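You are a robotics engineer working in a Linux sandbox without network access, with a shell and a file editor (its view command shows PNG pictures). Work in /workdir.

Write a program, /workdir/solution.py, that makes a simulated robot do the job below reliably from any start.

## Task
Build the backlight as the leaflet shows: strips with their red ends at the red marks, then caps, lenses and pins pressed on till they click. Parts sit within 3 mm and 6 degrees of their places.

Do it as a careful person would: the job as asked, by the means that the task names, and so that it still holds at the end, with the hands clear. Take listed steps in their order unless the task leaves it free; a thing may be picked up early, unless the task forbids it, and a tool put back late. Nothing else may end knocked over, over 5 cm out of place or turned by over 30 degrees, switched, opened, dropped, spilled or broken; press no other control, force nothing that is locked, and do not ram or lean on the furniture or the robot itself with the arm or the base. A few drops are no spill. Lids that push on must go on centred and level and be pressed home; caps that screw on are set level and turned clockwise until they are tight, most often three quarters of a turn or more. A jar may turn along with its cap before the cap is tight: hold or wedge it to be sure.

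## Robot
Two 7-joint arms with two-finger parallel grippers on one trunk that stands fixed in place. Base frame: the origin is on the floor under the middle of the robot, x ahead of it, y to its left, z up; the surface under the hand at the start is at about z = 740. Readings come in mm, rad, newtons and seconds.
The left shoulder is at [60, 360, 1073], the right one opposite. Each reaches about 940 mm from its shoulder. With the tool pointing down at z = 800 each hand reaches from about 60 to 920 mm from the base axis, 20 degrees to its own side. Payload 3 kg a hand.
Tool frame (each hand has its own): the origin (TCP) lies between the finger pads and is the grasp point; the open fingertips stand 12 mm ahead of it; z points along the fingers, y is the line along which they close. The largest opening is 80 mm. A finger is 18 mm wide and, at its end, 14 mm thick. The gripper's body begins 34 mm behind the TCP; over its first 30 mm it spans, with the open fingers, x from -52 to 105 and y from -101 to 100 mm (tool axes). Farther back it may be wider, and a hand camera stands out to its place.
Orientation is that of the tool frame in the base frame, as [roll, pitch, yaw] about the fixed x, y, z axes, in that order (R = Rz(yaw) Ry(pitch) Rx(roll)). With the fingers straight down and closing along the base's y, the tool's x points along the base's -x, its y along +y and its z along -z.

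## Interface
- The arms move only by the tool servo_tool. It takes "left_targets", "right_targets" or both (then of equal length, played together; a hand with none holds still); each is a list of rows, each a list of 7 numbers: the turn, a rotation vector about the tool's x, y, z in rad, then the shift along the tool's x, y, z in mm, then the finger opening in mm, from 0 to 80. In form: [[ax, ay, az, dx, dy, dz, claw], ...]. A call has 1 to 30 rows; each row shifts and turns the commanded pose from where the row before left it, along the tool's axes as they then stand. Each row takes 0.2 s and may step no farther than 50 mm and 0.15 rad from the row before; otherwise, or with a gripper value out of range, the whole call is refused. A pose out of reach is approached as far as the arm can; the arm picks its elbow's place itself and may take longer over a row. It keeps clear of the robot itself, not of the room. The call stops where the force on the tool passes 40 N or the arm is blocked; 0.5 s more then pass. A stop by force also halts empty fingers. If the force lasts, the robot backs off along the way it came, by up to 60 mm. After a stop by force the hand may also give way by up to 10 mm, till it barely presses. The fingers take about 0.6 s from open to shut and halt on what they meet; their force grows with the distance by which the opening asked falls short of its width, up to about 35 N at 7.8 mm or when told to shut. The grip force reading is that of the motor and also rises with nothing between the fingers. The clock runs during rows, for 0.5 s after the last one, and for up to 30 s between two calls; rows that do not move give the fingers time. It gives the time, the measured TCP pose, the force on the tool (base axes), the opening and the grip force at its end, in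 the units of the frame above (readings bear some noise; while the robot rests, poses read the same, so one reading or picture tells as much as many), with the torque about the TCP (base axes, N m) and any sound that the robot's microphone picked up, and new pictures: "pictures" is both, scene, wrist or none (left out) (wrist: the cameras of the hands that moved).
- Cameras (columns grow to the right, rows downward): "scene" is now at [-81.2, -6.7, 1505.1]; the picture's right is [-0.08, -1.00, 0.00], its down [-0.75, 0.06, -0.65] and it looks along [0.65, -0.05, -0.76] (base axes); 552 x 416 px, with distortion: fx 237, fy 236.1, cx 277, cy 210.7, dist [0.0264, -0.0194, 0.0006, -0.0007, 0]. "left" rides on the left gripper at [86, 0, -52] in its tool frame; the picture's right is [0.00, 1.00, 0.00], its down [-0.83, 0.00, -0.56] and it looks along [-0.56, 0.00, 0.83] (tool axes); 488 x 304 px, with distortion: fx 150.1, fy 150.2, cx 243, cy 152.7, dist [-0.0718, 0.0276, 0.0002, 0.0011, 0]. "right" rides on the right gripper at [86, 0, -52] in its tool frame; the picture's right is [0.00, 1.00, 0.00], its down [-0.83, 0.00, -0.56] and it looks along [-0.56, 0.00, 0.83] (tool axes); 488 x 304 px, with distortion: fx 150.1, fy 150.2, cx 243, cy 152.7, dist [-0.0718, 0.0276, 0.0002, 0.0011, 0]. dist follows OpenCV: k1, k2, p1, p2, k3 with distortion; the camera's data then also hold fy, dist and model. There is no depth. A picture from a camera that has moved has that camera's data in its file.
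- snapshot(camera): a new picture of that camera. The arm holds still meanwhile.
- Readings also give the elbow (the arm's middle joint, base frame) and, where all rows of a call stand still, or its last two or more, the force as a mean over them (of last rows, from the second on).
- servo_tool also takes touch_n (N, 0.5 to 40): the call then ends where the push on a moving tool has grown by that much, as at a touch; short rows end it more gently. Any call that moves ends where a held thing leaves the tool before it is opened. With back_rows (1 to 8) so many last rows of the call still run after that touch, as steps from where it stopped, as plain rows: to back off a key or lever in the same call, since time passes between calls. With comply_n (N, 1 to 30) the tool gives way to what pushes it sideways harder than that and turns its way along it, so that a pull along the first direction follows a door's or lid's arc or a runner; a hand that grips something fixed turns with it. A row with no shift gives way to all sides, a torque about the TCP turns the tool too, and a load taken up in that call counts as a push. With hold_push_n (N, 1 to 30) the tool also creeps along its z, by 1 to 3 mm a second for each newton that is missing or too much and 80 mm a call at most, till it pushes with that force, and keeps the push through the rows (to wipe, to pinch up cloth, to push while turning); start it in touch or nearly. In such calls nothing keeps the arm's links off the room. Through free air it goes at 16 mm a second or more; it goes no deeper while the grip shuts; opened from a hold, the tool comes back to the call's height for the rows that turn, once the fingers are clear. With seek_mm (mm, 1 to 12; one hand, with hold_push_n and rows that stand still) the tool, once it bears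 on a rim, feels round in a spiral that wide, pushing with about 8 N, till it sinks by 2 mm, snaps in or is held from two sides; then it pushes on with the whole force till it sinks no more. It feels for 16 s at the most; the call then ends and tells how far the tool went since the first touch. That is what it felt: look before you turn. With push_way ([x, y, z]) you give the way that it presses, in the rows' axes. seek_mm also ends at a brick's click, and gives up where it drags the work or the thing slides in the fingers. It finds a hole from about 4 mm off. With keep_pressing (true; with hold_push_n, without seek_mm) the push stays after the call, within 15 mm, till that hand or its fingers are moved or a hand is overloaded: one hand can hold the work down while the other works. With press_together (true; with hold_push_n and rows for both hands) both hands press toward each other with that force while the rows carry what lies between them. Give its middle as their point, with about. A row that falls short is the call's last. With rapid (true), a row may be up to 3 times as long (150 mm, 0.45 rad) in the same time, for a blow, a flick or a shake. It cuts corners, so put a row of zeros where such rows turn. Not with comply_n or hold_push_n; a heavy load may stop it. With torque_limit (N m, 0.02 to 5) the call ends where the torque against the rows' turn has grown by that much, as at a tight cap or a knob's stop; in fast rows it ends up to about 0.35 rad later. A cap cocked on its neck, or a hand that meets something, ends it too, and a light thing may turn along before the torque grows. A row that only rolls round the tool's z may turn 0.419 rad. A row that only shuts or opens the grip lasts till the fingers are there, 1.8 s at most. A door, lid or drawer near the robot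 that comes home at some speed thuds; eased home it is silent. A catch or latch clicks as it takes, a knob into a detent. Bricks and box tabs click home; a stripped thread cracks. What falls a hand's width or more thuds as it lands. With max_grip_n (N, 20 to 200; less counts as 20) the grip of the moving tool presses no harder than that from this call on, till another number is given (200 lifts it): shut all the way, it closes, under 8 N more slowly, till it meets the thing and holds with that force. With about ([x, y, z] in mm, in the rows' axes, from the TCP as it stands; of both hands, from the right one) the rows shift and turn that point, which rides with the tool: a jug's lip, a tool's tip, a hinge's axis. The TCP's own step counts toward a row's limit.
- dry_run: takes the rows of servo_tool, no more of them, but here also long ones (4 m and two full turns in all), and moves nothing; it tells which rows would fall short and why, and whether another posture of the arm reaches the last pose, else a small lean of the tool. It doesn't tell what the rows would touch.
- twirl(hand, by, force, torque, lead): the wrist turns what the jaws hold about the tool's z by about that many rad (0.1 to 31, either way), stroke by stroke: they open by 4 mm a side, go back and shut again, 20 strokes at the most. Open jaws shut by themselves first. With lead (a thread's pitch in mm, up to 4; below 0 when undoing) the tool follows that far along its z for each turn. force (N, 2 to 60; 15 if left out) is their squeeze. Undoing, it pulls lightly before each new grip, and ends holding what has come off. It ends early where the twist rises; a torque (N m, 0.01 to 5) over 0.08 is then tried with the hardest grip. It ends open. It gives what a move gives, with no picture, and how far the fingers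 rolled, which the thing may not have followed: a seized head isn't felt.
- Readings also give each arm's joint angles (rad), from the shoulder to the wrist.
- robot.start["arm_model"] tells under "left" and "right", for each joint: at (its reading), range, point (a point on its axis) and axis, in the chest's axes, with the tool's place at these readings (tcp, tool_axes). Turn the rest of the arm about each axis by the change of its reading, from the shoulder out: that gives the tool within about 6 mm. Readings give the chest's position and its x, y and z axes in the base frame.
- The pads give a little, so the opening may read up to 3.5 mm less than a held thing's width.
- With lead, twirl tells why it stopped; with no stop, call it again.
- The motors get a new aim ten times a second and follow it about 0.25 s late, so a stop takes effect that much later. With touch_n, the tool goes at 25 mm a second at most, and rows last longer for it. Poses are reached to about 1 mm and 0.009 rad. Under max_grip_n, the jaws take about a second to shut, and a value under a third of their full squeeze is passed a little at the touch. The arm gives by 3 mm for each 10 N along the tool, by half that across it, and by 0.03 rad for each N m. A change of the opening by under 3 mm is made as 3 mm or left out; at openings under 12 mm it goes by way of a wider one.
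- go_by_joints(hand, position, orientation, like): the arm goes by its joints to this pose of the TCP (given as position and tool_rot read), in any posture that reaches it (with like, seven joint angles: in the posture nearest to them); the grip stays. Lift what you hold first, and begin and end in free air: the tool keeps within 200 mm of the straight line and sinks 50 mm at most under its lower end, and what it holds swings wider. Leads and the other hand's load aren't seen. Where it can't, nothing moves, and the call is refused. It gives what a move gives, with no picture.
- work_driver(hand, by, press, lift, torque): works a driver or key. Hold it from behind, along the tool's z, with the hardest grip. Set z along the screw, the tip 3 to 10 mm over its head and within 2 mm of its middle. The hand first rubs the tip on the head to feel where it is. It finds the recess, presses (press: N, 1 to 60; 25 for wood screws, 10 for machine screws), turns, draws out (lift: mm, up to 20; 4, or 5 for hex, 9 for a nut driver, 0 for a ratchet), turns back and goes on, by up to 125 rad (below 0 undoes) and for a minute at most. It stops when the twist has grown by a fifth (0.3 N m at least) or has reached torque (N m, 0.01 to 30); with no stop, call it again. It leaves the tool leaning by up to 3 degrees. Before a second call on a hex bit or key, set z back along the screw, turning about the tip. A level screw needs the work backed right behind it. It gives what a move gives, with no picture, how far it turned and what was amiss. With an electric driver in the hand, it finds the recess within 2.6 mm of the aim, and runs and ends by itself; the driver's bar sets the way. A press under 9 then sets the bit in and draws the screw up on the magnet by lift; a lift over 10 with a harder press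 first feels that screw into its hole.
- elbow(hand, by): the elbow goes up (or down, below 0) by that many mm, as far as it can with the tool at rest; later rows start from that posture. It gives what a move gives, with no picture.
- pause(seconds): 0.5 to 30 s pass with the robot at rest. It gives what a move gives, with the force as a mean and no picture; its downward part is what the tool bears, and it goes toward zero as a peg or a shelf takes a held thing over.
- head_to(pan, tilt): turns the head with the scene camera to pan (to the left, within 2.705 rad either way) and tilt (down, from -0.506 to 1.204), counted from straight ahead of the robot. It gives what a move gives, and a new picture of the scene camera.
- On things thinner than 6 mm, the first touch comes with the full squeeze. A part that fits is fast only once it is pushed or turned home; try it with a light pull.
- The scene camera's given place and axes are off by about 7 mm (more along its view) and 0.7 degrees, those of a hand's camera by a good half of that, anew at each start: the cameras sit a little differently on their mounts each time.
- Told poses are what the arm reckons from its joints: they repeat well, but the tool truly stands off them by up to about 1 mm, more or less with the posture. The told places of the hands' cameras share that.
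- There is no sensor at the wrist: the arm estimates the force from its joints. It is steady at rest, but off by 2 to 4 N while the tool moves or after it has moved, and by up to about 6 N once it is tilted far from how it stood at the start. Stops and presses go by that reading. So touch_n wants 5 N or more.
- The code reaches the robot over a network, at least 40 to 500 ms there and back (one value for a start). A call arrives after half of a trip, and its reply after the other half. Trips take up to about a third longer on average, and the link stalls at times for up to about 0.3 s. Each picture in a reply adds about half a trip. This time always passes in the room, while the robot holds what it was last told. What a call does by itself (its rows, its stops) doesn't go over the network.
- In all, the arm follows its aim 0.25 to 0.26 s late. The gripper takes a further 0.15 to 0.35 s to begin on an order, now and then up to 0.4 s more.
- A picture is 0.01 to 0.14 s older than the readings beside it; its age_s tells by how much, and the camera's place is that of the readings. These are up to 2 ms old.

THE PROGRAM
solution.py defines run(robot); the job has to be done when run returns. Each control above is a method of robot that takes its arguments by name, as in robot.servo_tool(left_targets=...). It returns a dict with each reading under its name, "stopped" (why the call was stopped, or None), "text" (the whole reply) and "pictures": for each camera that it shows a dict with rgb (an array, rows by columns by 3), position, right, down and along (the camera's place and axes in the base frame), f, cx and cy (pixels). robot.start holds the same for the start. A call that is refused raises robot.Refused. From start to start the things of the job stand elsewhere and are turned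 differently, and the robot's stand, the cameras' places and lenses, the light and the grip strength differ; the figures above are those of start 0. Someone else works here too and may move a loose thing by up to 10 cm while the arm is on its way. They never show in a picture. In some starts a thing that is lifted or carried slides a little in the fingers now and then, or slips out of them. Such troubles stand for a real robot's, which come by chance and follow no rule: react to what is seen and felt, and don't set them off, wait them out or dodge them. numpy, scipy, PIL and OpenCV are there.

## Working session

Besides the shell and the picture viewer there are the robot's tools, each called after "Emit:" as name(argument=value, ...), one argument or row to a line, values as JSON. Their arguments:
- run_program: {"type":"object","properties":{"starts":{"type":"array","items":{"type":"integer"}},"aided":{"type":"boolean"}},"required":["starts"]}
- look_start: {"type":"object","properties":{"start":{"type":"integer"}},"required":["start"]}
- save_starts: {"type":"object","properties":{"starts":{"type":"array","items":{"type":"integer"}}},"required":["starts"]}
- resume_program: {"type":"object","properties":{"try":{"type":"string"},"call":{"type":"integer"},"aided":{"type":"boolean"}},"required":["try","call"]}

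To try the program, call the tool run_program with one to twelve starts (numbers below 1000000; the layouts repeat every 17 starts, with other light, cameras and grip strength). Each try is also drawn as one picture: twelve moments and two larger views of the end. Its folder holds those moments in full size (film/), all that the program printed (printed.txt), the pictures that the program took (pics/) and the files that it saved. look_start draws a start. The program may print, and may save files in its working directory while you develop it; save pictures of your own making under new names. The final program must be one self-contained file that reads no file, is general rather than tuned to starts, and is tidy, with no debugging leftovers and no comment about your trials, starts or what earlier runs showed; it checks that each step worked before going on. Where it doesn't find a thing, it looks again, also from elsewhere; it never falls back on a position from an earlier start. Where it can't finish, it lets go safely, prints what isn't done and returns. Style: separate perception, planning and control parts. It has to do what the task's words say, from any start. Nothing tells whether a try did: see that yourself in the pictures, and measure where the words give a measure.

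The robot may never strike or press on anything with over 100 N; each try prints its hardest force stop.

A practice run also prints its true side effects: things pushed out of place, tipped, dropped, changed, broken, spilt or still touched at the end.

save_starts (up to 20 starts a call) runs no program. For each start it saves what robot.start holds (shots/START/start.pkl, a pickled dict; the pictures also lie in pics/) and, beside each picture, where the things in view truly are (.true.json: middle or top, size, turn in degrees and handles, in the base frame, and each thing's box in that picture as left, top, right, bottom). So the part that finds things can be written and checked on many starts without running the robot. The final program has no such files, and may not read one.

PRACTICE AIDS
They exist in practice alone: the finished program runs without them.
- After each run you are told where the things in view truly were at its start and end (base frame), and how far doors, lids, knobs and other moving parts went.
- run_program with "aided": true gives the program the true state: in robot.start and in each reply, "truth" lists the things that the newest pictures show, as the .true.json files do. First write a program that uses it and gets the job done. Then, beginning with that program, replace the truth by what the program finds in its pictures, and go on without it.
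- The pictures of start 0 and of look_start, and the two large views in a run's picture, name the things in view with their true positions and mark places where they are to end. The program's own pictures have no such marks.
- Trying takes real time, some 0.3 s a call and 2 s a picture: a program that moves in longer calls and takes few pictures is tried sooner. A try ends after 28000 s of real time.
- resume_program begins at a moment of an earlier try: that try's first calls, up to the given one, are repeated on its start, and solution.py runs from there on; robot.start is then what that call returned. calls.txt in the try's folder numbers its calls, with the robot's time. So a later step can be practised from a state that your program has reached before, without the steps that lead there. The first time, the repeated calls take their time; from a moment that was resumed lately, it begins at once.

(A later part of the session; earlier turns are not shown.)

```bash
cd /workdir && ls && wc -l src/*.py dev/*.py && cat dev/mk.sh && cat dev/xj.py && cat dev/harness.py
```

```text
__pycache__
dev
pics
runs
shots
solution.py
src
start0
v
   311 src/a_geometry.py
   275 src/b1_view.py
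   249 src/b2_chassis.py
   147 src/b3_parts.py
   222 src/b4_scene.py
    62 src/c1_reach.py
    54 src/c2_relief.py
   328 src/c3_planner.py
   186 src/d_arm.py
   371 src/e_job.py
    52 dev/base0.py
    25 dev/c1.py
    27 dev/close.py
    24 dev/e1.py
    64 dev/e2.py
    20 dev/e3.py
     4 dev/ed.py
    40 dev/harness.py
    35 dev/lay.py
    80 dev/lib.py
    10 dev/m1.py
    26 dev/m2.py
     8 dev/m3.py
    19 dev/m4.py
    14 dev/m5.py
    25 dev/m6.py
    17 dev/m7.py
    18 dev/mont.py
    16 dev/plans.py
    15 dev/t1.py
    40 dev/t2.py
    32 dev/t3.py
    25 dev/t4.py
    12 dev/t5.py
    18 dev/t6.py
    84 dev/t7.py
     6 dev/t8.py
    12 dev/t9.py
    76 dev/vis0.py
    38 dev/x0.py
    57 dev/x1.py
    32 dev/x2.py
    47 dev/x3.py
    46 dev/xj.py
  3269 total
#!/bin/bash
# mk.sh [experiment files...] : builds solution.py with the harness
cd /workdir; cat src/*.py dev/harness.py "$@" > solution.py; python3 -m py_compile solution.py && echo built
_DETAIL=[]
def _f(p): return f'({p.position[0]:.0f},{p.position[1]:.0f},{p.position[2]:.1f} y{p.yaw/DEG:.0f} l{p.lean/DEG:.0f})'
def _p(p): return f'{p.kind.name}{p.centre.round(1)} t{p.tilt/DEG:.0f} y{wrap(p.yaw)/DEG:.0f}'
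def _wrap(cls,name,after):
    f=getattr(cls,name)
    def g(self,*a,**k):
        r=f(self,*a,**k); after(self,r,*a,**k); return r
    setattr(cls,name,g)
def instrument(rec,job):
    import builtins
    def log(*a): _DETAIL.append(f'[{rec.n}|{rec.last.get("clock")}] '+' '.join(map(str,a)))
    rec.say=log
    def loud(*a): builtins.print(f'[{rec.n}]',*a); log('!!',*a)
    globals()['print']=loud
    def near(c,names):
        T=[t for t in rec.truth or [] if t['name'].split()[-1] in names]
        if not T: return ''
        t=min(T,key=lambda t:np.linalg.norm(t['centre']-c)); return f"T {t['name'].split()[-1]} d{(t['centre']-c).round(1)} t{t['tilt']} y{t['yaw']}"
    def surveyed(s,r,views):
        log('SURVEY table',round(s.table,1),{n:(*f.origin[:2].round().tolist(),round(f.yaw/DEG)) for n,f in s.furniture.items()},'strips',len(s.strips),{k.name:len(s.loose(k)) for k in (CAP,LENS,PIN)})
    _wrap(Scene,'survey',surveyed)
    _wrap(Scene,'track_chassis',lambda s,r,v: log('  chassis',r and (r.origin.round(1),round(r.yaw/DEG,2))))
    _wrap(Scene,'shows_filled',lambda s,r,v,seat: r or log('  filled?',seat,r))
    _wrap(Job,'inspect',lambda s,r,arm,part: log('INSPECT',arm.side,_p(r[0]),near(r[0].centre,('cap','lens','pin'))))
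    _wrap(Job,'examine',lambda s,r,views,part: log('  examine',len(views),_p(r),'q',s.q,near(r.centre,('cap','lens','pin'))))
    idf=identify
    def ident(views,guess,scope):
        r=idf(views,guess,scope); job.q=[round(float(x.quality),2) for x in r]; return r
    globals()['identify']=ident
    sih=strip_in_hand
    def sih2(view,hold):
        r=sih(view,hold); log('  in hand',r and ((hold.inverse()@r).origin.round(1),(Rotation.from_matrix((hold.inverse()@r).axes).as_rotvec()/DEG).round(1))); return r
    globals()['strip_in_hand']=sih2
    _wrap(Arm,'lower',lambda s,r,goal,**k: log('  lower',s.side,_f(goal),'over',round(r,1),'xy',(s.tool.origin-goal.position)[:2].round(1),'yaw',round((Pose.near(s.tool,goal.yaw).yaw-goal.yaw)/DEG,2),'F',round(s.push,1),'touch' if s.reading['stopped'] else '') or setattr(s,'goal',goal))
    _wrap(Arm,'grip',lambda s,r,part,hold,tr: log('  grip',s.opening,hold.origin.round(1),'seating' if tr.seating else f'put lean {tr.put_lean/DEG:.0f}'))
    _wrap(Arm,'bear_down',lambda s,r,f: log('  bear',f,'->',s.reading[s.side+'_contact_force'],'over',round(s.height_over(s.goal),1),'CLICK' if r else '',s.reading['stopped'] or ''))
    _wrap(Arm,'feel_in',lambda s,r: log('  FEEL',s.push,'over',round(s.height_over(s.goal),1),'xy',(s.tool.origin-s.goal.position)[:2].round(1),'CLICK' if r else ''))
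    _wrap(Job,'seat_part',lambda s,r,arm: log('SEATED',sum(x.filled for x in s.scene.seats)))
def experiment(rec):
    rec.verbose=False
    job=Job(rec); instrument(rec,job)
    try:
        try: job.build()
        finally: job.wind_up()
    except Exception: print(_tb.format_exc())
    open('detail.txt','w').write('\n'.join(_DETAIL)+'\n')


# ---- development harness (not part of the final program) ----
import pickle as _pickle, traceback as _tb, time as _time, os as _os
np.set_printoptions(precision=2, suppress=True, linewidth=170)
import sys as _sys, types as _types
def _expose():
    m=_types.ModuleType('solmod'); _sys.modules['solmod']=m
    for k,v in list(globals().items()):
        if isinstance(v,type) and v.__module__ in (__name__,'solmod') or isinstance(v,_types.FunctionType) and v.__module__==__name__:
            v.__module__='solmod'; setattr(m,k,v)
class Recorder:
    def __init__(s, robot, verbose=True):
        s._r=robot; s.start={'arm_model':_pickle.load(open('/workdir/shots/0/start.pkl','rb'))['arm_model'],**robot.start}; s.Refused=robot.Refused; s.log=[]; s.n=0; s.verbose=verbose; s.truth=robot.start.get('truth'); s.t0=_time.time(); s.last=robot.start
        s._keep('start',{},robot.start)
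    def _keep(s,name,k,r):
        q={a:b for a,b in r.items() if a!='pictures'}
        q['pictures']={c:{**p,'rgb':cv2.imencode('.png',np.asarray(p['rgb']))[1].tobytes()} for c,p in (r.get('pictures') or {}).items()}
        s.log.append((name,k,q))
    def __getattr__(s,name):
        f=getattr(s._r,name)
        def call(**k):
            r=f(**k); s.n+=1; s._keep(name,k,r)
            if r.get('truth'): s.truth=r['truth']
            if 'clock' in r: s.last=r
            extra=[l for l in r['text'].split('\n') if l and not l.startswith(('left_','right_','chest','head','clock','picture','left joints allow','right joints allow'))]
            if s.verbose or [l for l in extra if 'changed by as much' not in l and l!='heard: snap']:
                hs=[h for h in ('left','right') if h+'_targets' in k or k.get('hand')==h]
                o={a:b for a,b in k.items() if not a.endswith('_targets')}
                (s.__dict__.get('say') or print)(f'      >',name if name!='servo_tool' else '',*[f"{h[0].upper()}{len(k.get(h+'_targets',[]))} {r[h+'_position']} F{r[h+'_contact_force']} op{r[h+'_opening']}/{r[h+'_grasp_force']}" for h in hs if h+'_position' in r],o or '',' | '.join(extra).replace('the force on the tool changed by as much as was asked; the commanded pose now lies on the row\'s line, as far along as the tool got','TOUCH'))
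            return r
        return call
    def save(s):
        _pickle.dump(s.log,open('log.pkl','wb'))
        print('wall',round(_time.time()-s.t0),'calls',s.n)
def run(robot):
    _expose(); rec=Recorder(robot)
    try: experiment(rec)
    except Exception: print(_tb.format_exc())
    finally: rec.save()
```

```bash
cd /workdir && cat src/a_geometry.py src/b1_view.py
```

```text
"""Builds the backlight: three strips, six caps, nine lenses and two pins.

The file has five parts: geometry and the parts' drawings, perception,
planning, control, and the job itself.  Lengths are in mm, angles in rad.
"""
import contextlib
import copy
import functools
import itertools
from dataclasses import dataclass, field, replace

import cv2
import numpy as np
from scipy.ndimage import gaussian_filter1d
from scipy.spatial.transform import Rotation

# =============================================================================
# Geometry
# =============================================================================

UP = np.array([0.0, 0.0, 1.0])
DEG = np.pi / 180


def vec(*values):
    return np.array(values, float)


def unit(vector):
    return vector / (np.linalg.norm(vector, axis=-1, keepdims=True) + 1e-12)


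def wrap(angle):
    return (angle + np.pi) % (2 * np.pi) - np.pi


def heading(yaw):
    return vec(np.cos(yaw), np.sin(yaw), 0)


def bearing(vector):
    return float(np.arctan2(vector[1], vector[0]))


def apart(a, b):
    """Distance between two points as seen from above."""
    return float(np.hypot(a[0] - b[0], a[1] - b[1]))


def rotation(*vector):
    return cv2.Rodrigues(vec(*vector))[0]


class Frame:
    """A rigid placement; calling it maps local points to the outer frame."""

    def __init__(self, origin=(0, 0, 0), axes=np.eye(3)):
        self.origin = np.array(origin, float)
        self.axes = np.array(axes, float)

    @classmethod
    def level(cls, origin, yaw):
        return cls(origin, rotation(0, 0, yaw))

    @classmethod
    def nudge(cls, values):
        """Three shifts followed by a rotation vector."""
        return cls(values[:3], rotation(*values[3:6]))

    def __call__(self, points):
        return np.asarray(points, float) @ self.axes.T + self.origin

    def __matmul__(self, other):
        return Frame(self(other.origin), self.axes @ other.axes)

    def inverse(self):
        return Frame(-self.axes.T @ self.origin, self.axes.T)

    @property
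    def yaw(self):
        return bearing(self.axes[:, 0])

    @property
    def axis(self):
        return self.axes[:, 2]


@dataclass(frozen=True)
class Pose:
    """A tool pose with a level closing line.

    yaw is the way the hand camera faces and is not wrapped, so that it also
    tells how far the wrist is wound.  With lean above 0 the fingers point
    ahead and the camera sinks.
    """
    position: np.ndarray
    yaw: float
    lean: float = 0.0

    @property
    def frame(self):
        axes = rotation(0, 0, self.yaw) @ rotation(0, np.pi - self.lean, 0)
        return Frame(self.position, axes)

    @classmethod
    def placing(cls, tool_point, target, yaw, lean=0.0):
        """The pose that brings a point of the tool to the target."""
        return cls(target - cls(np.zeros(3), yaw, lean).frame(tool_point), yaw, lean)

    @classmethod
    def near(cls, frame, yaw):
        """The pose nearest to a tool frame, wound about as far as yaw."""
        yaw += wrap(bearing(frame.axes[:, 1]) - np.pi / 2 - yaw)
        return cls(frame.origin, yaw, np.arctan2(frame.axis @ heading(yaw), -frame.axis[2]))

    def moved(self, shift):
        return replace(self, position=self.position + shift)

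    def raised(self, height):
        return self.moved(height * UP)

    def steps_to(self, goal, longest, widest):
        """Even steps along the straight way to the goal."""
        shift, turn, tip = goal.position - self.position, goal.yaw - self.yaw, goal.lean - self.lean
        count = int(np.ceil(max(np.linalg.norm(shift) / longest, np.hypot(turn, tip) / widest, 1)))
        return [Pose(self.position + share * shift, self.yaw + share * turn, self.lean + share * tip)
                for share in np.arange(1, count + 1) / count]


def ring(radius, height, count=32):
    angles = np.arange(count) * 2 * np.pi / count
    return np.stack([radius * np.cos(angles), radius * np.sin(angles), np.full(count, float(height))], -1)


def grid(xs, ys, z=0.0):
    """Points in rows of equal y."""
    return np.stack([*np.meshgrid(xs, ys), np.full((len(ys), len(xs)), float(z))], -1)


def block(xs, ys, top, bottom=0.0):
    """The corners of a box."""
    return np.array(list(itertools.product(xs, ys, (bottom, top))), float)


def slab(half, top, bottom=0.0):
    return block((-half[0], half[0]), (-half[1], half[1]), top, bottom)


# =============================================================================
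# Drawings of the things
# =============================================================================

NOMINAL_TABLE = 740.0

# The chassis: origin under its middle, x away from the red marks.
CHASSIS_HALF = (171.8, 103.7)
WALL_HEIGHT = 19.3
WALL_THICKNESS = 3.0
FLOOR_HEIGHT = 5.5
RIB_ROWS = (-60.0, 0.0, 60.0)
RIB_HALF_WIDTH = 6.5
RIB_HEIGHT = 10.3
STUD_HEIGHT = 21.0
MARK_SPAN = (-165.2, -152.0)
MARK_HALF_WIDTH = 10.75
SOCKETS = ((-40.0, 30.0), (40.0, -30.0))
SOCKET_RADIUS = 7.75
SOCKET_BORE = 2.7
SOCKET_HEIGHT = 11.0
LAID_STRIP_HEIGHT = 13.0

# A strip: origin in the middle of its upper face, x away from the red end.
STRIP_HALF = (150.0, 10.0)
STRIP_THICKNESS = 2.0
STRIP_HOLES = (-118.0, 135.0)
HOLE_RADIUS = 2.3
DIODES = (-80.0, 0.0, 80.0)
DIODE_RADIUS = 2.5
DIODE_HEIGHT = 3.0
PLUG_SPAN = (-148.0, -136.0)
PLUG_HALF_WIDTH = 7.0
PLUG_HEIGHT = 6.7
PLUG = vec(sum(PLUG_SPAN) / 2, 0, PLUG_HEIGHT)

# What the parts are supplied on: origin under the middle, x along the longer side.
TRAY_HEIGHT = 12.0
HOLDER_HALF = (90.0, 62.5)
HOLDER_HOLES = ((-69.0, -25.0, TRAY_HEIGHT), (-69.0, 25.0, TRAY_HEIGHT))
HOLDER_BORE = 3.0
BOARD_HALF = (65.0, 35.0)
RACK_HALF = (100.0, 67.5)
RACK_PLATE = 5.0
RACK_HEIGHT = 18.0
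RACK_BAR = (84.0, 96.0)

# The leaflet: origin in the middle of its lower edge, x toward its back.
LEAFLET_HALF_WIDTH = 210.0
LEAFLET_HEIGHT = 265.0
LEAFLET_RAKE = 110.0
LEAFLET_DEPTH = 195.0

# Each thing as convex pieces.
CHASSIS_PIECES = (
    [slab(CHASSIS_HALF, FLOOR_HEIGHT)]
    + [block((x * CHASSIS_HALF[0], x * (CHASSIS_HALF[0] - WALL_THICKNESS)), (-CHASSIS_HALF[1], CHASSIS_HALF[1]),
             WALL_HEIGHT + 1) for x in (-1, 1)]
    + [block((-CHASSIS_HALF[0], CHASSIS_HALF[0]), (y * CHASSIS_HALF[1], y * (CHASSIS_HALF[1] - WALL_THICKNESS)),
             WALL_HEIGHT + 1) for y in (-1, 1)]
    + [slab((STRIP_HALF[0], RIB_HALF_WIDTH), LAID_STRIP_HEIGHT - STRIP_THICKNESS) + (0, y, 0) for y in RIB_ROWS]
    + [ring(HOLE_RADIUS, STUD_HEIGHT, 8) + (x, y, 0) for x in STRIP_HOLES for y in RIB_ROWS]
    + [ring(SOCKET_RADIUS, SOCKET_HEIGHT, 12) + (x, y, 0) for x, y in SOCKETS])
STRIP_PIECES = (
    [block((x, x + 30), (-STRIP_HALF[1], STRIP_HALF[1]), 0, -STRIP_THICKNESS)
     for x in np.arange(-STRIP_HALF[0], STRIP_HALF[0], 30)]
    + [block(PLUG_SPAN, (-PLUG_HALF_WIDTH, PLUG_HALF_WIDTH), PLUG_HEIGHT)]
    + [ring(DIODE_RADIUS + 1, DIODE_HEIGHT, 8) + (x, 0, 0) for x in DIODES])
PIECES = {
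    "chassis": CHASSIS_PIECES,
    "holder": [slab(HOLDER_HALF, TRAY_HEIGHT)],
    "board": [slab(BOARD_HALF, TRAY_HEIGHT)],
    "rack": [slab(RACK_HALF, RACK_PLATE)] + [block(x * vec(*RACK_BAR), (-RACK_HALF[1], RACK_HALF[1]), RACK_HEIGHT)
                                             for x in (-1, 1)],
    "leaflet": [block((share * LEAFLET_RAKE - 4, LEAFLET_DEPTH), (-LEAFLET_HALF_WIDTH - 4, LEAFLET_HALF_WIDTH + 4),
                      (share + 0.05) * LEAFLET_HEIGHT) for share in np.arange(0, 1, 0.05)],
}


@dataclass(frozen=True)
class Kind:
    """A small part, round about its z, with the origin in the middle of its drum.

    profile runs from the middle of the underside round to the middle of the
    top; each corner has its radius, its height and how light the face before it is.
    """
    name: str
    radius: float
    half_height: float
    profile: tuple
    colour: tuple
    brightness: tuple
    side_light: float

    @property
    def pieces(self):
        corners = [ring(radius, height, 12) for radius, height, _ in self.profile]
        return [np.vstack(pair) for pair in zip(corners, corners[1:])]


CAP = Kind("cap", 6.0, 5.5,
           ((0, 2.5, 0), (2.6, 2.5, 0.1), (2.6, -5.5, 0.25), (6, -5.5, 1), (6, 4.7, 1), (5.3, 5.5, 1), (0, 5.5, 1)),
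           (0.24, 0.45, 1.0), (80, 230), 0.42)
LENS = Kind("lens", 9.0, 4.1,
            ((0, -1, 0), (4.3, -1, 0.62), (4.3, -4.1, 0.9), (8.9, -4.1, 1), (8.9, 2.5, 1), (7.7, 4.1, 1),
             (2.3, 4.1, 1), (0, 4.1, 0.7)),
            (0.94, 0.99, 1.0), (130, 270), 0.34)
PIN = Kind("pin", 6.5, 4.0,
           ((0, -10.5, 0), (1.5, -10.5, 1), (2.5, -9.3, 1), (2.5, -4, 0.85), (6.5, -4, 1), (6.5, 4, 1), (3.5, 4, 1),
            (1, 16.7, 1), (0, 16.7, 1)),
           (1.0, 0.99, 0.88), (130, 270), 0.5)


@dataclass(eq=False)
class Part:
    """A part whose axis has fallen from upright by tilt, toward yaw."""
    kind: Kind
    centre: np.ndarray
    yaw: float = 0.0
    tilt: float = 0.0

    @classmethod
    def at(cls, kind, frame):
        return cls(kind, frame.origin, bearing(frame.axis), float(np.arccos(np.clip(frame.axis[2], -1, 1))))

    @property
    def frame(self):
        return Frame(self.centre, rotation(0, 0, self.yaw) @ rotation(0, self.tilt, 0))

    @property
    def upright(self):
        return self.tilt < 12 * DEG

    @property
    def inverted(self):
        return self.tilt > 168 * DEG

    @property
    def clearance(self):
        """How far the centre lies above the lowest edge of the drum."""
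        return self.kind.radius * np.sin(self.tilt) + self.kind.half_height * abs(np.cos(self.tilt))


# The gripper, in the tool frame.
CAMERA = vec(86, 0, -52)
CAMERA_TILT = 34 * DEG
CAMERA_PROFILE = ((32, -62), (68, -62), (88, -49), (105, -63), (105, -90))
FINGER_TIP = 12.0
FINGER_HALF_WIDTH = 9.0
FINGER_THICKNESS = 14.0


def finger_boxes(opening):
    """Lower and upper corners of the boxes that hold both fingers."""
    gap = opening / 2
    one = [((-FINGER_HALF_WIDTH, gap, -7), (FINGER_HALF_WIDTH, gap + FINGER_THICKNESS, FINGER_TIP)),
           ((-10, gap + 3, -16), (10, gap + 20, -4)),
           ((-11, gap + 5, -40), (11, gap + 27, -14))]
    other = [((a[0], -b[1], a[2]), (b[0], -a[1], b[2])) for a, b in one]
    return np.array(one + other, float)


PALM_BOX = np.array([(-32, -102, -100), (32, 102, -35)], float)


# =============================================================================
# Perception: pictures and outline fitting
# =============================================================================

# Colour mixes in which the inside of an outline is brighter than its outside.
BRIGHT = vec(1, 1, 1) / 3
DARK = -BRIGHT
PALE = vec(1, 0, 0)
RED = vec(1, -0.5, -0.5)
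BLUE = vec(-0.5, -0.5, 1)
YELLOW = vec(0.5, 0.5, -1)
NOT_GREEN = vec(2, -1.8, 0)
# Stands for an outline whose inside may differ from its outside in any way.
ANY = np.zeros(3)

TABLE_COLOUR = vec(70, 105, 97)


def colour_test(reds, blues, greens=(0, 999)):
    """A test for colours whose red and blue, as shares of green, and whose green lie in those ranges."""
    def test(rgb):
        red, green, blue = np.moveaxis(rgb + 2, -1, 0)
        return ((reds[0] * green < red) & (red < reds[1] * green) & (blues[0] * green < blue)
                & (blue < blues[1] * green) & (greens[0] < green) & (green < greens[1]))
    return test


is_table = colour_test((0.5, 0.79), (0.8, 1.06), (35, 170))
is_neutral = colour_test((0.82, 1.12), (0.8, 1.15), (62, 999))
is_pale = colour_test((0.82, 1.12), (0.78, 1.15), (125, 999))
is_black = colour_test((0.8, 1.3), (0.9, 1.4), (0, 66))
is_wood = colour_test((1.08, 1.7), (0.35, 0.86))
is_blue = colour_test((0, 1.0), (1.35, 99), (20, 999))
is_red = colour_test((1.9, 99), (0.6, 2.0), (15, 999))
is_yellow = colour_test((1.02, 1.6), (0, 0.7), (70, 999))


@dataclass
class Optics:
    """What has been learnt about one camera: its mount error and colour cast."""
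    mount: Frame = field(default_factory=Frame)
    gain: np.ndarray = field(default_factory=lambda: np.ones(3))
    calibrated: bool = False

    @property
    def doubt(self):
        """How far off the gripper may seem to be."""
        return 1.0 if self.calibrated else 5.0


class View:
    """One picture of a hand camera, with the tool's pose and the points of its load at that moment."""

    def __init__(self, picture, optics, tool, opening, load=()):
        self.rgb = np.asarray(picture["rgb"], np.float32)
        self.optics, self.tool = optics, tool
        self.gripper_boxes = [*finger_boxes(opening), PALM_BOX]
        self.load_boxes = [(load.min(0), load.max(0))] if len(load) else []
        left, _, right = np.linalg.svd(
            np.array([picture["right"], picture["down"], picture["along"]], float).T)
        self.told = Frame(picture["position"], left @ right)
        self.focal = vec(picture["f"], picture.get("fy", picture["f"]))
        self.centre = vec(picture["cx"], picture["cy"])
        self.distortion = np.asarray(picture.get("dist", np.zeros(5)), float)

    @property
    def camera(self):
        return self.told @ self.optics.mount

    @property
    def of_load(self):
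        """The same view for looking at the load instead of past it."""
        view = copy.copy(self)
        view.load_boxes = []
        return view

    def project(self, points):
        local = self.camera.inverse()(points)
        depth = np.maximum(local[..., 2], 1.0)
        x, y = local[..., 0] / depth, local[..., 1] / depth
        k1, k2, p1, p2, k3 = self.distortion
        r2 = x * x + y * y
        bulge = 1 + r2 * (k1 + r2 * (k2 + r2 * k3))
        bent = np.stack([x * bulge + 2 * p1 * x * y + p2 * (r2 + 2 * x * x),
                         y * bulge + p1 * (r2 + 2 * y * y) + 2 * p2 * x * y], -1)
        return np.clip(bent * self.focal + self.centre, -1e4, 1e4)

    def sees(self, points, border=3):
        """Which points lie in the picture and are not behind the gripper or its load."""
        pixels = self.project(points)
        size = vec(*self.rgb.shape[1::-1])
        seen = ((pixels > border) & (pixels < size - 1 - border)).all(-1)
        to_tool = self.tool.inverse()
        eye = to_tool(self.camera.origin)
        step = 1 / (to_tool(np.asarray(points, float)[seen]) - eye + 1e-9)
        free = np.ones(len(step), bool)
        for low, high in self.gripper_boxes + self.load_boxes:
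            a = (low - self.optics.doubt - eye) * step
            b = (high + self.optics.doubt - eye) * step
            enter, leave = np.minimum(a, b).max(-1), np.maximum(a, b).min(-1)
            free &= (enter > leave) | (enter > 1) | (leave < 0)
        seen[seen] = free
        return seen

    @property
    def rays(self):
        """The direction of every pixel."""
        height, width, _ = self.rgb.shape
        flat = (grid(range(width), range(height))[..., :2] - self.centre) / self.focal
        flat = cv2.undistortPoints(flat.reshape(-1, 1, 2), np.eye(3), self.distortion).reshape(height, width, 2)
        return unit(np.dstack([flat, np.ones((height, width))]) @ self.camera.axes.T)

    def at_height(self, rays, height):
        eye = self.camera.origin
        return eye + rays * (height - eye[2]) / np.minimum(rays[..., 2:], -0.01)

    def blobs(self, test, rays, allowed=True):
        """The mean ray and the number of pixels of each region that passes a colour test."""
        mask = test(self.rgb * self.optics.gain) & allowed & (rays[..., 2] < -0.45)
        count, labels = cv2.connectedComponents(mask.astype(np.uint8))
        sums = np.stack([np.bincount(labels[mask], rays[mask][:, k], count) for k in range(3)], -1)
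        return list(zip(unit(sums), np.bincount(labels[mask], minlength=count)))[1:]

    def colours_at(self, pixels):
        pixels = pixels.astype(np.float32)
        return self.optics.gain.astype(np.float32) * cv2.remap(
            self.rgb, pixels[..., 0], pixels[..., 1], cv2.INTER_LINEAR,
            borderMode=cv2.BORDER_REPLICATE)

    def colours(self, points):
        """The colours of those points that can be seen."""
        points = np.asarray(points, float).reshape(-1, 3)
        points = points[self.sees(points)]
        return self.colours_at(self.project(points)[None])[0] if len(points) else np.zeros((0, 3))

    def find_edges(self, points, outline, axes, reach):
        """Searches across an outline for the steepest fall in its colour mix.

        Returns which points are visible, at which an edge was found, the
        outward normals in the picture and the edge's offsets along them.
        """
        pixels = self.project(points)
        along = unit(self.project(points + 0.1 * outline.tangents @ axes.T) - pixels)
        normals = np.stack([-along[:, 1], along[:, 0]], -1)
        steps = np.arange(-reach - 2, reach + 2.01, 0.25)
        colours = self.colours_at(pixels[:, None] + steps[:, None] * normals[:, None])
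        falls = -4 * gaussian_filter1d(colours, 2.2, axis=1, order=1)
        fall = np.where(outline.mixes.any(1)[:, None], np.einsum("nsc,nc->ns", falls, outline.mixes),
                        np.hypot(falls @ BRIGHT * 0.7, falls @ YELLOW * 1.5))
        inner = fall[:, 8:-8]
        peaks = (inner >= fall[:, 7:-9]) & (inner >= fall[:, 9:-7])
        favour = 1 - 0.4 * (steps[8:-8] / reach) ** 2
        best = np.where(peaks, inner * favour, -1).argmax(1)
        index = np.arange(len(points))
        before, peak, after = (fall[index, best + k] for k in (7, 8, 9))
        offsets = steps[best + 8] + 0.125 * (before - after) / np.minimum(before - 2 * peak + after, -1e-6)
        visible = self.sees(points)
        return visible, visible & peaks[index, best] & (peak > 4.0), normals, offsets


@dataclass
class Outline:
    """Points on a thing's edges, running anticlockwise round the brighter side."""
    points: np.ndarray
    tangents: np.ndarray
    mixes: np.ndarray

    @classmethod
    def of(cls, points, tangents, mix):
        return cls(points, unit(tangents), np.tile(mix, (len(points), 1)))

    @classmethod
    def join(cls, outlines):
        return cls(*(np.concatenate(column) for column in zip(*(vars(o).values() for o in outlines))))

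    @classmethod
    def line(cls, start, end, mix, spacing=3.0, trim=0.0):
        start, end = vec(*start), vec(*end)
        length = np.linalg.norm(end - start)
        shares = np.linspace(trim, length - trim, max(2, round((length - 2 * trim) / spacing) + 1)) / length
        return cls.of(start + shares[:, None] * (end - start), np.tile(end - start, (len(shares), 1)), mix)

    @classmethod
    def rectangle(cls, xs, ys, z, mix, spacing=3.0, trim=2.0):
        corners = [(xs[0], ys[0], z), (xs[1], ys[0], z), (xs[1], ys[1], z), (xs[0], ys[1], z)]
        return cls.join([cls.line(a, b, mix, spacing, trim)
                         for a, b in zip(corners, corners[1:] + corners[:1])])

    @classmethod
    def circle(cls, centre, radius, mix, count=16):
        spokes = ring(1.0, 0.0, count)
        return cls.of(vec(*centre) + radius * spokes, np.cross(UP, spokes), mix)

    @classmethod
    def silhouette(cls, pieces, eye, mix, spacing=1.5):
        """The outer contour of a union of convex point sets, as seen from eye."""
        ahead = unit(np.concatenate(pieces).mean(0) - eye)
        right = unit(np.cross(ahead, vec(0.36, 0.48, 0.8) if abs(ahead[2]) < 0.4 else vec(1, 0, 0)))
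        basis = np.stack([right, np.cross(right, ahead)], -1)

        def flat(points):
            return (100 * (points - eye) @ basis / ((points - eye) @ ahead)[:, None]).astype(np.float32)

        hulls = [piece[cv2.convexHull(flat(piece), returnPoints=False)[:, 0]] for piece in pieces]
        outlines = []
        for hull in hulls:
            loop = np.vstack([hull, hull[:1]])
            run = np.concatenate([[0], np.linalg.norm(np.diff(flat(loop), axis=0), axis=1).cumsum()])
            at = np.arange(0.01, run[-1], spacing)
            side = np.searchsorted(run, at) - 1
            sides = loop[side + 1] - loop[side]
            points = loop[side] + sides * ((at - run[side]) / (run[side + 1] - run[side]))[:, None]
            keep = np.ones(len(points), bool)
            for other in hulls:
                if other is not hull:
                    polygon = flat(other)
                    keep &= [cv2.pointPolygonTest(polygon, p.tolist(), True) < -0.7 for p in flat(points)]
            outlines.append(cls.of(points[keep], sides[keep], mix))
        return cls.join(outlines)

    def where(self, keep):
        return Outline(*(column[keep] for column in vars(self).values()))


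@dataclass
class Fit:
    values: np.ndarray
    support: float
    count: int


def fit_outline(views, outline_from, place, spread, reaches, start=None):
    """Moves a model until its outline lies on the edges in all the views.

    outline_from(eye) gives the outline for an eye in the model's frame, and
    place(values, view) the model's frame.  spread is how far each value is
    expected to lie from zero, reaches the search widths in pixels.  The
    result's support is the share of the visible outline that lies on an edge.
    """
    spread = np.asarray(spread, float)
    values = np.zeros(len(spread)) if start is None else np.array(start, float)
    hits = shown = 0
    for reach in reaches:
        slopes, misses, mixes, shown = [], [], [], 0
        for view in views:
            frame = place(values, view)
            outline = outline_from(frame.inverse()(view.camera.origin))
            if not len(outline.points):
                continue
            visible, found, normals, offsets = view.find_edges(frame(outline.points), outline, frame.axes, reach)
            points = outline.points[found]
            base = view.project(frame(points))
            moved = [view.project(place(values + 0.01 * step, view)(points)) for step in np.diag(spread)]
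            slopes.append(100 * np.einsum("knc,nc->nk", np.array(moved) - base, normals[found]))
            misses.append(offsets[found])
            mixes.append(outline.mixes[found])
            shown += visible.sum()
        if sum(map(len, misses)) < 6:
            return Fit(values, 0.0, 0)
        misses = np.concatenate(misses)
        # Blur makes bright things look a little larger; allow for it in each colour mix.
        groups = np.unique(np.concatenate(mixes), axis=0, return_inverse=True)[1].ravel()
        slopes = np.hstack([np.concatenate(slopes), 0.25 * np.eye(groups.max() + 1)[groups]])
        pull = np.zeros(slopes.shape[1])
        pull[:len(spread)] = values / spread
        step = np.zeros(slopes.shape[1])
        for scale in np.geomspace(reach, max(0.35, reach / 6), 5):
            weights = 1 / (1 + ((misses - slopes @ step) / scale) ** 2) / 0.5 ** 2
            weighted = slopes.T * weights
            step = np.linalg.solve(weighted @ slopes + np.eye(len(step)), weighted @ misses - pull)
        values = values + step[:len(spread)] * spread
        hits = int((abs(misses - slopes @ step) < 0.7).sum())
    return Fit(values, hits / max(shown, 1), hits)
```

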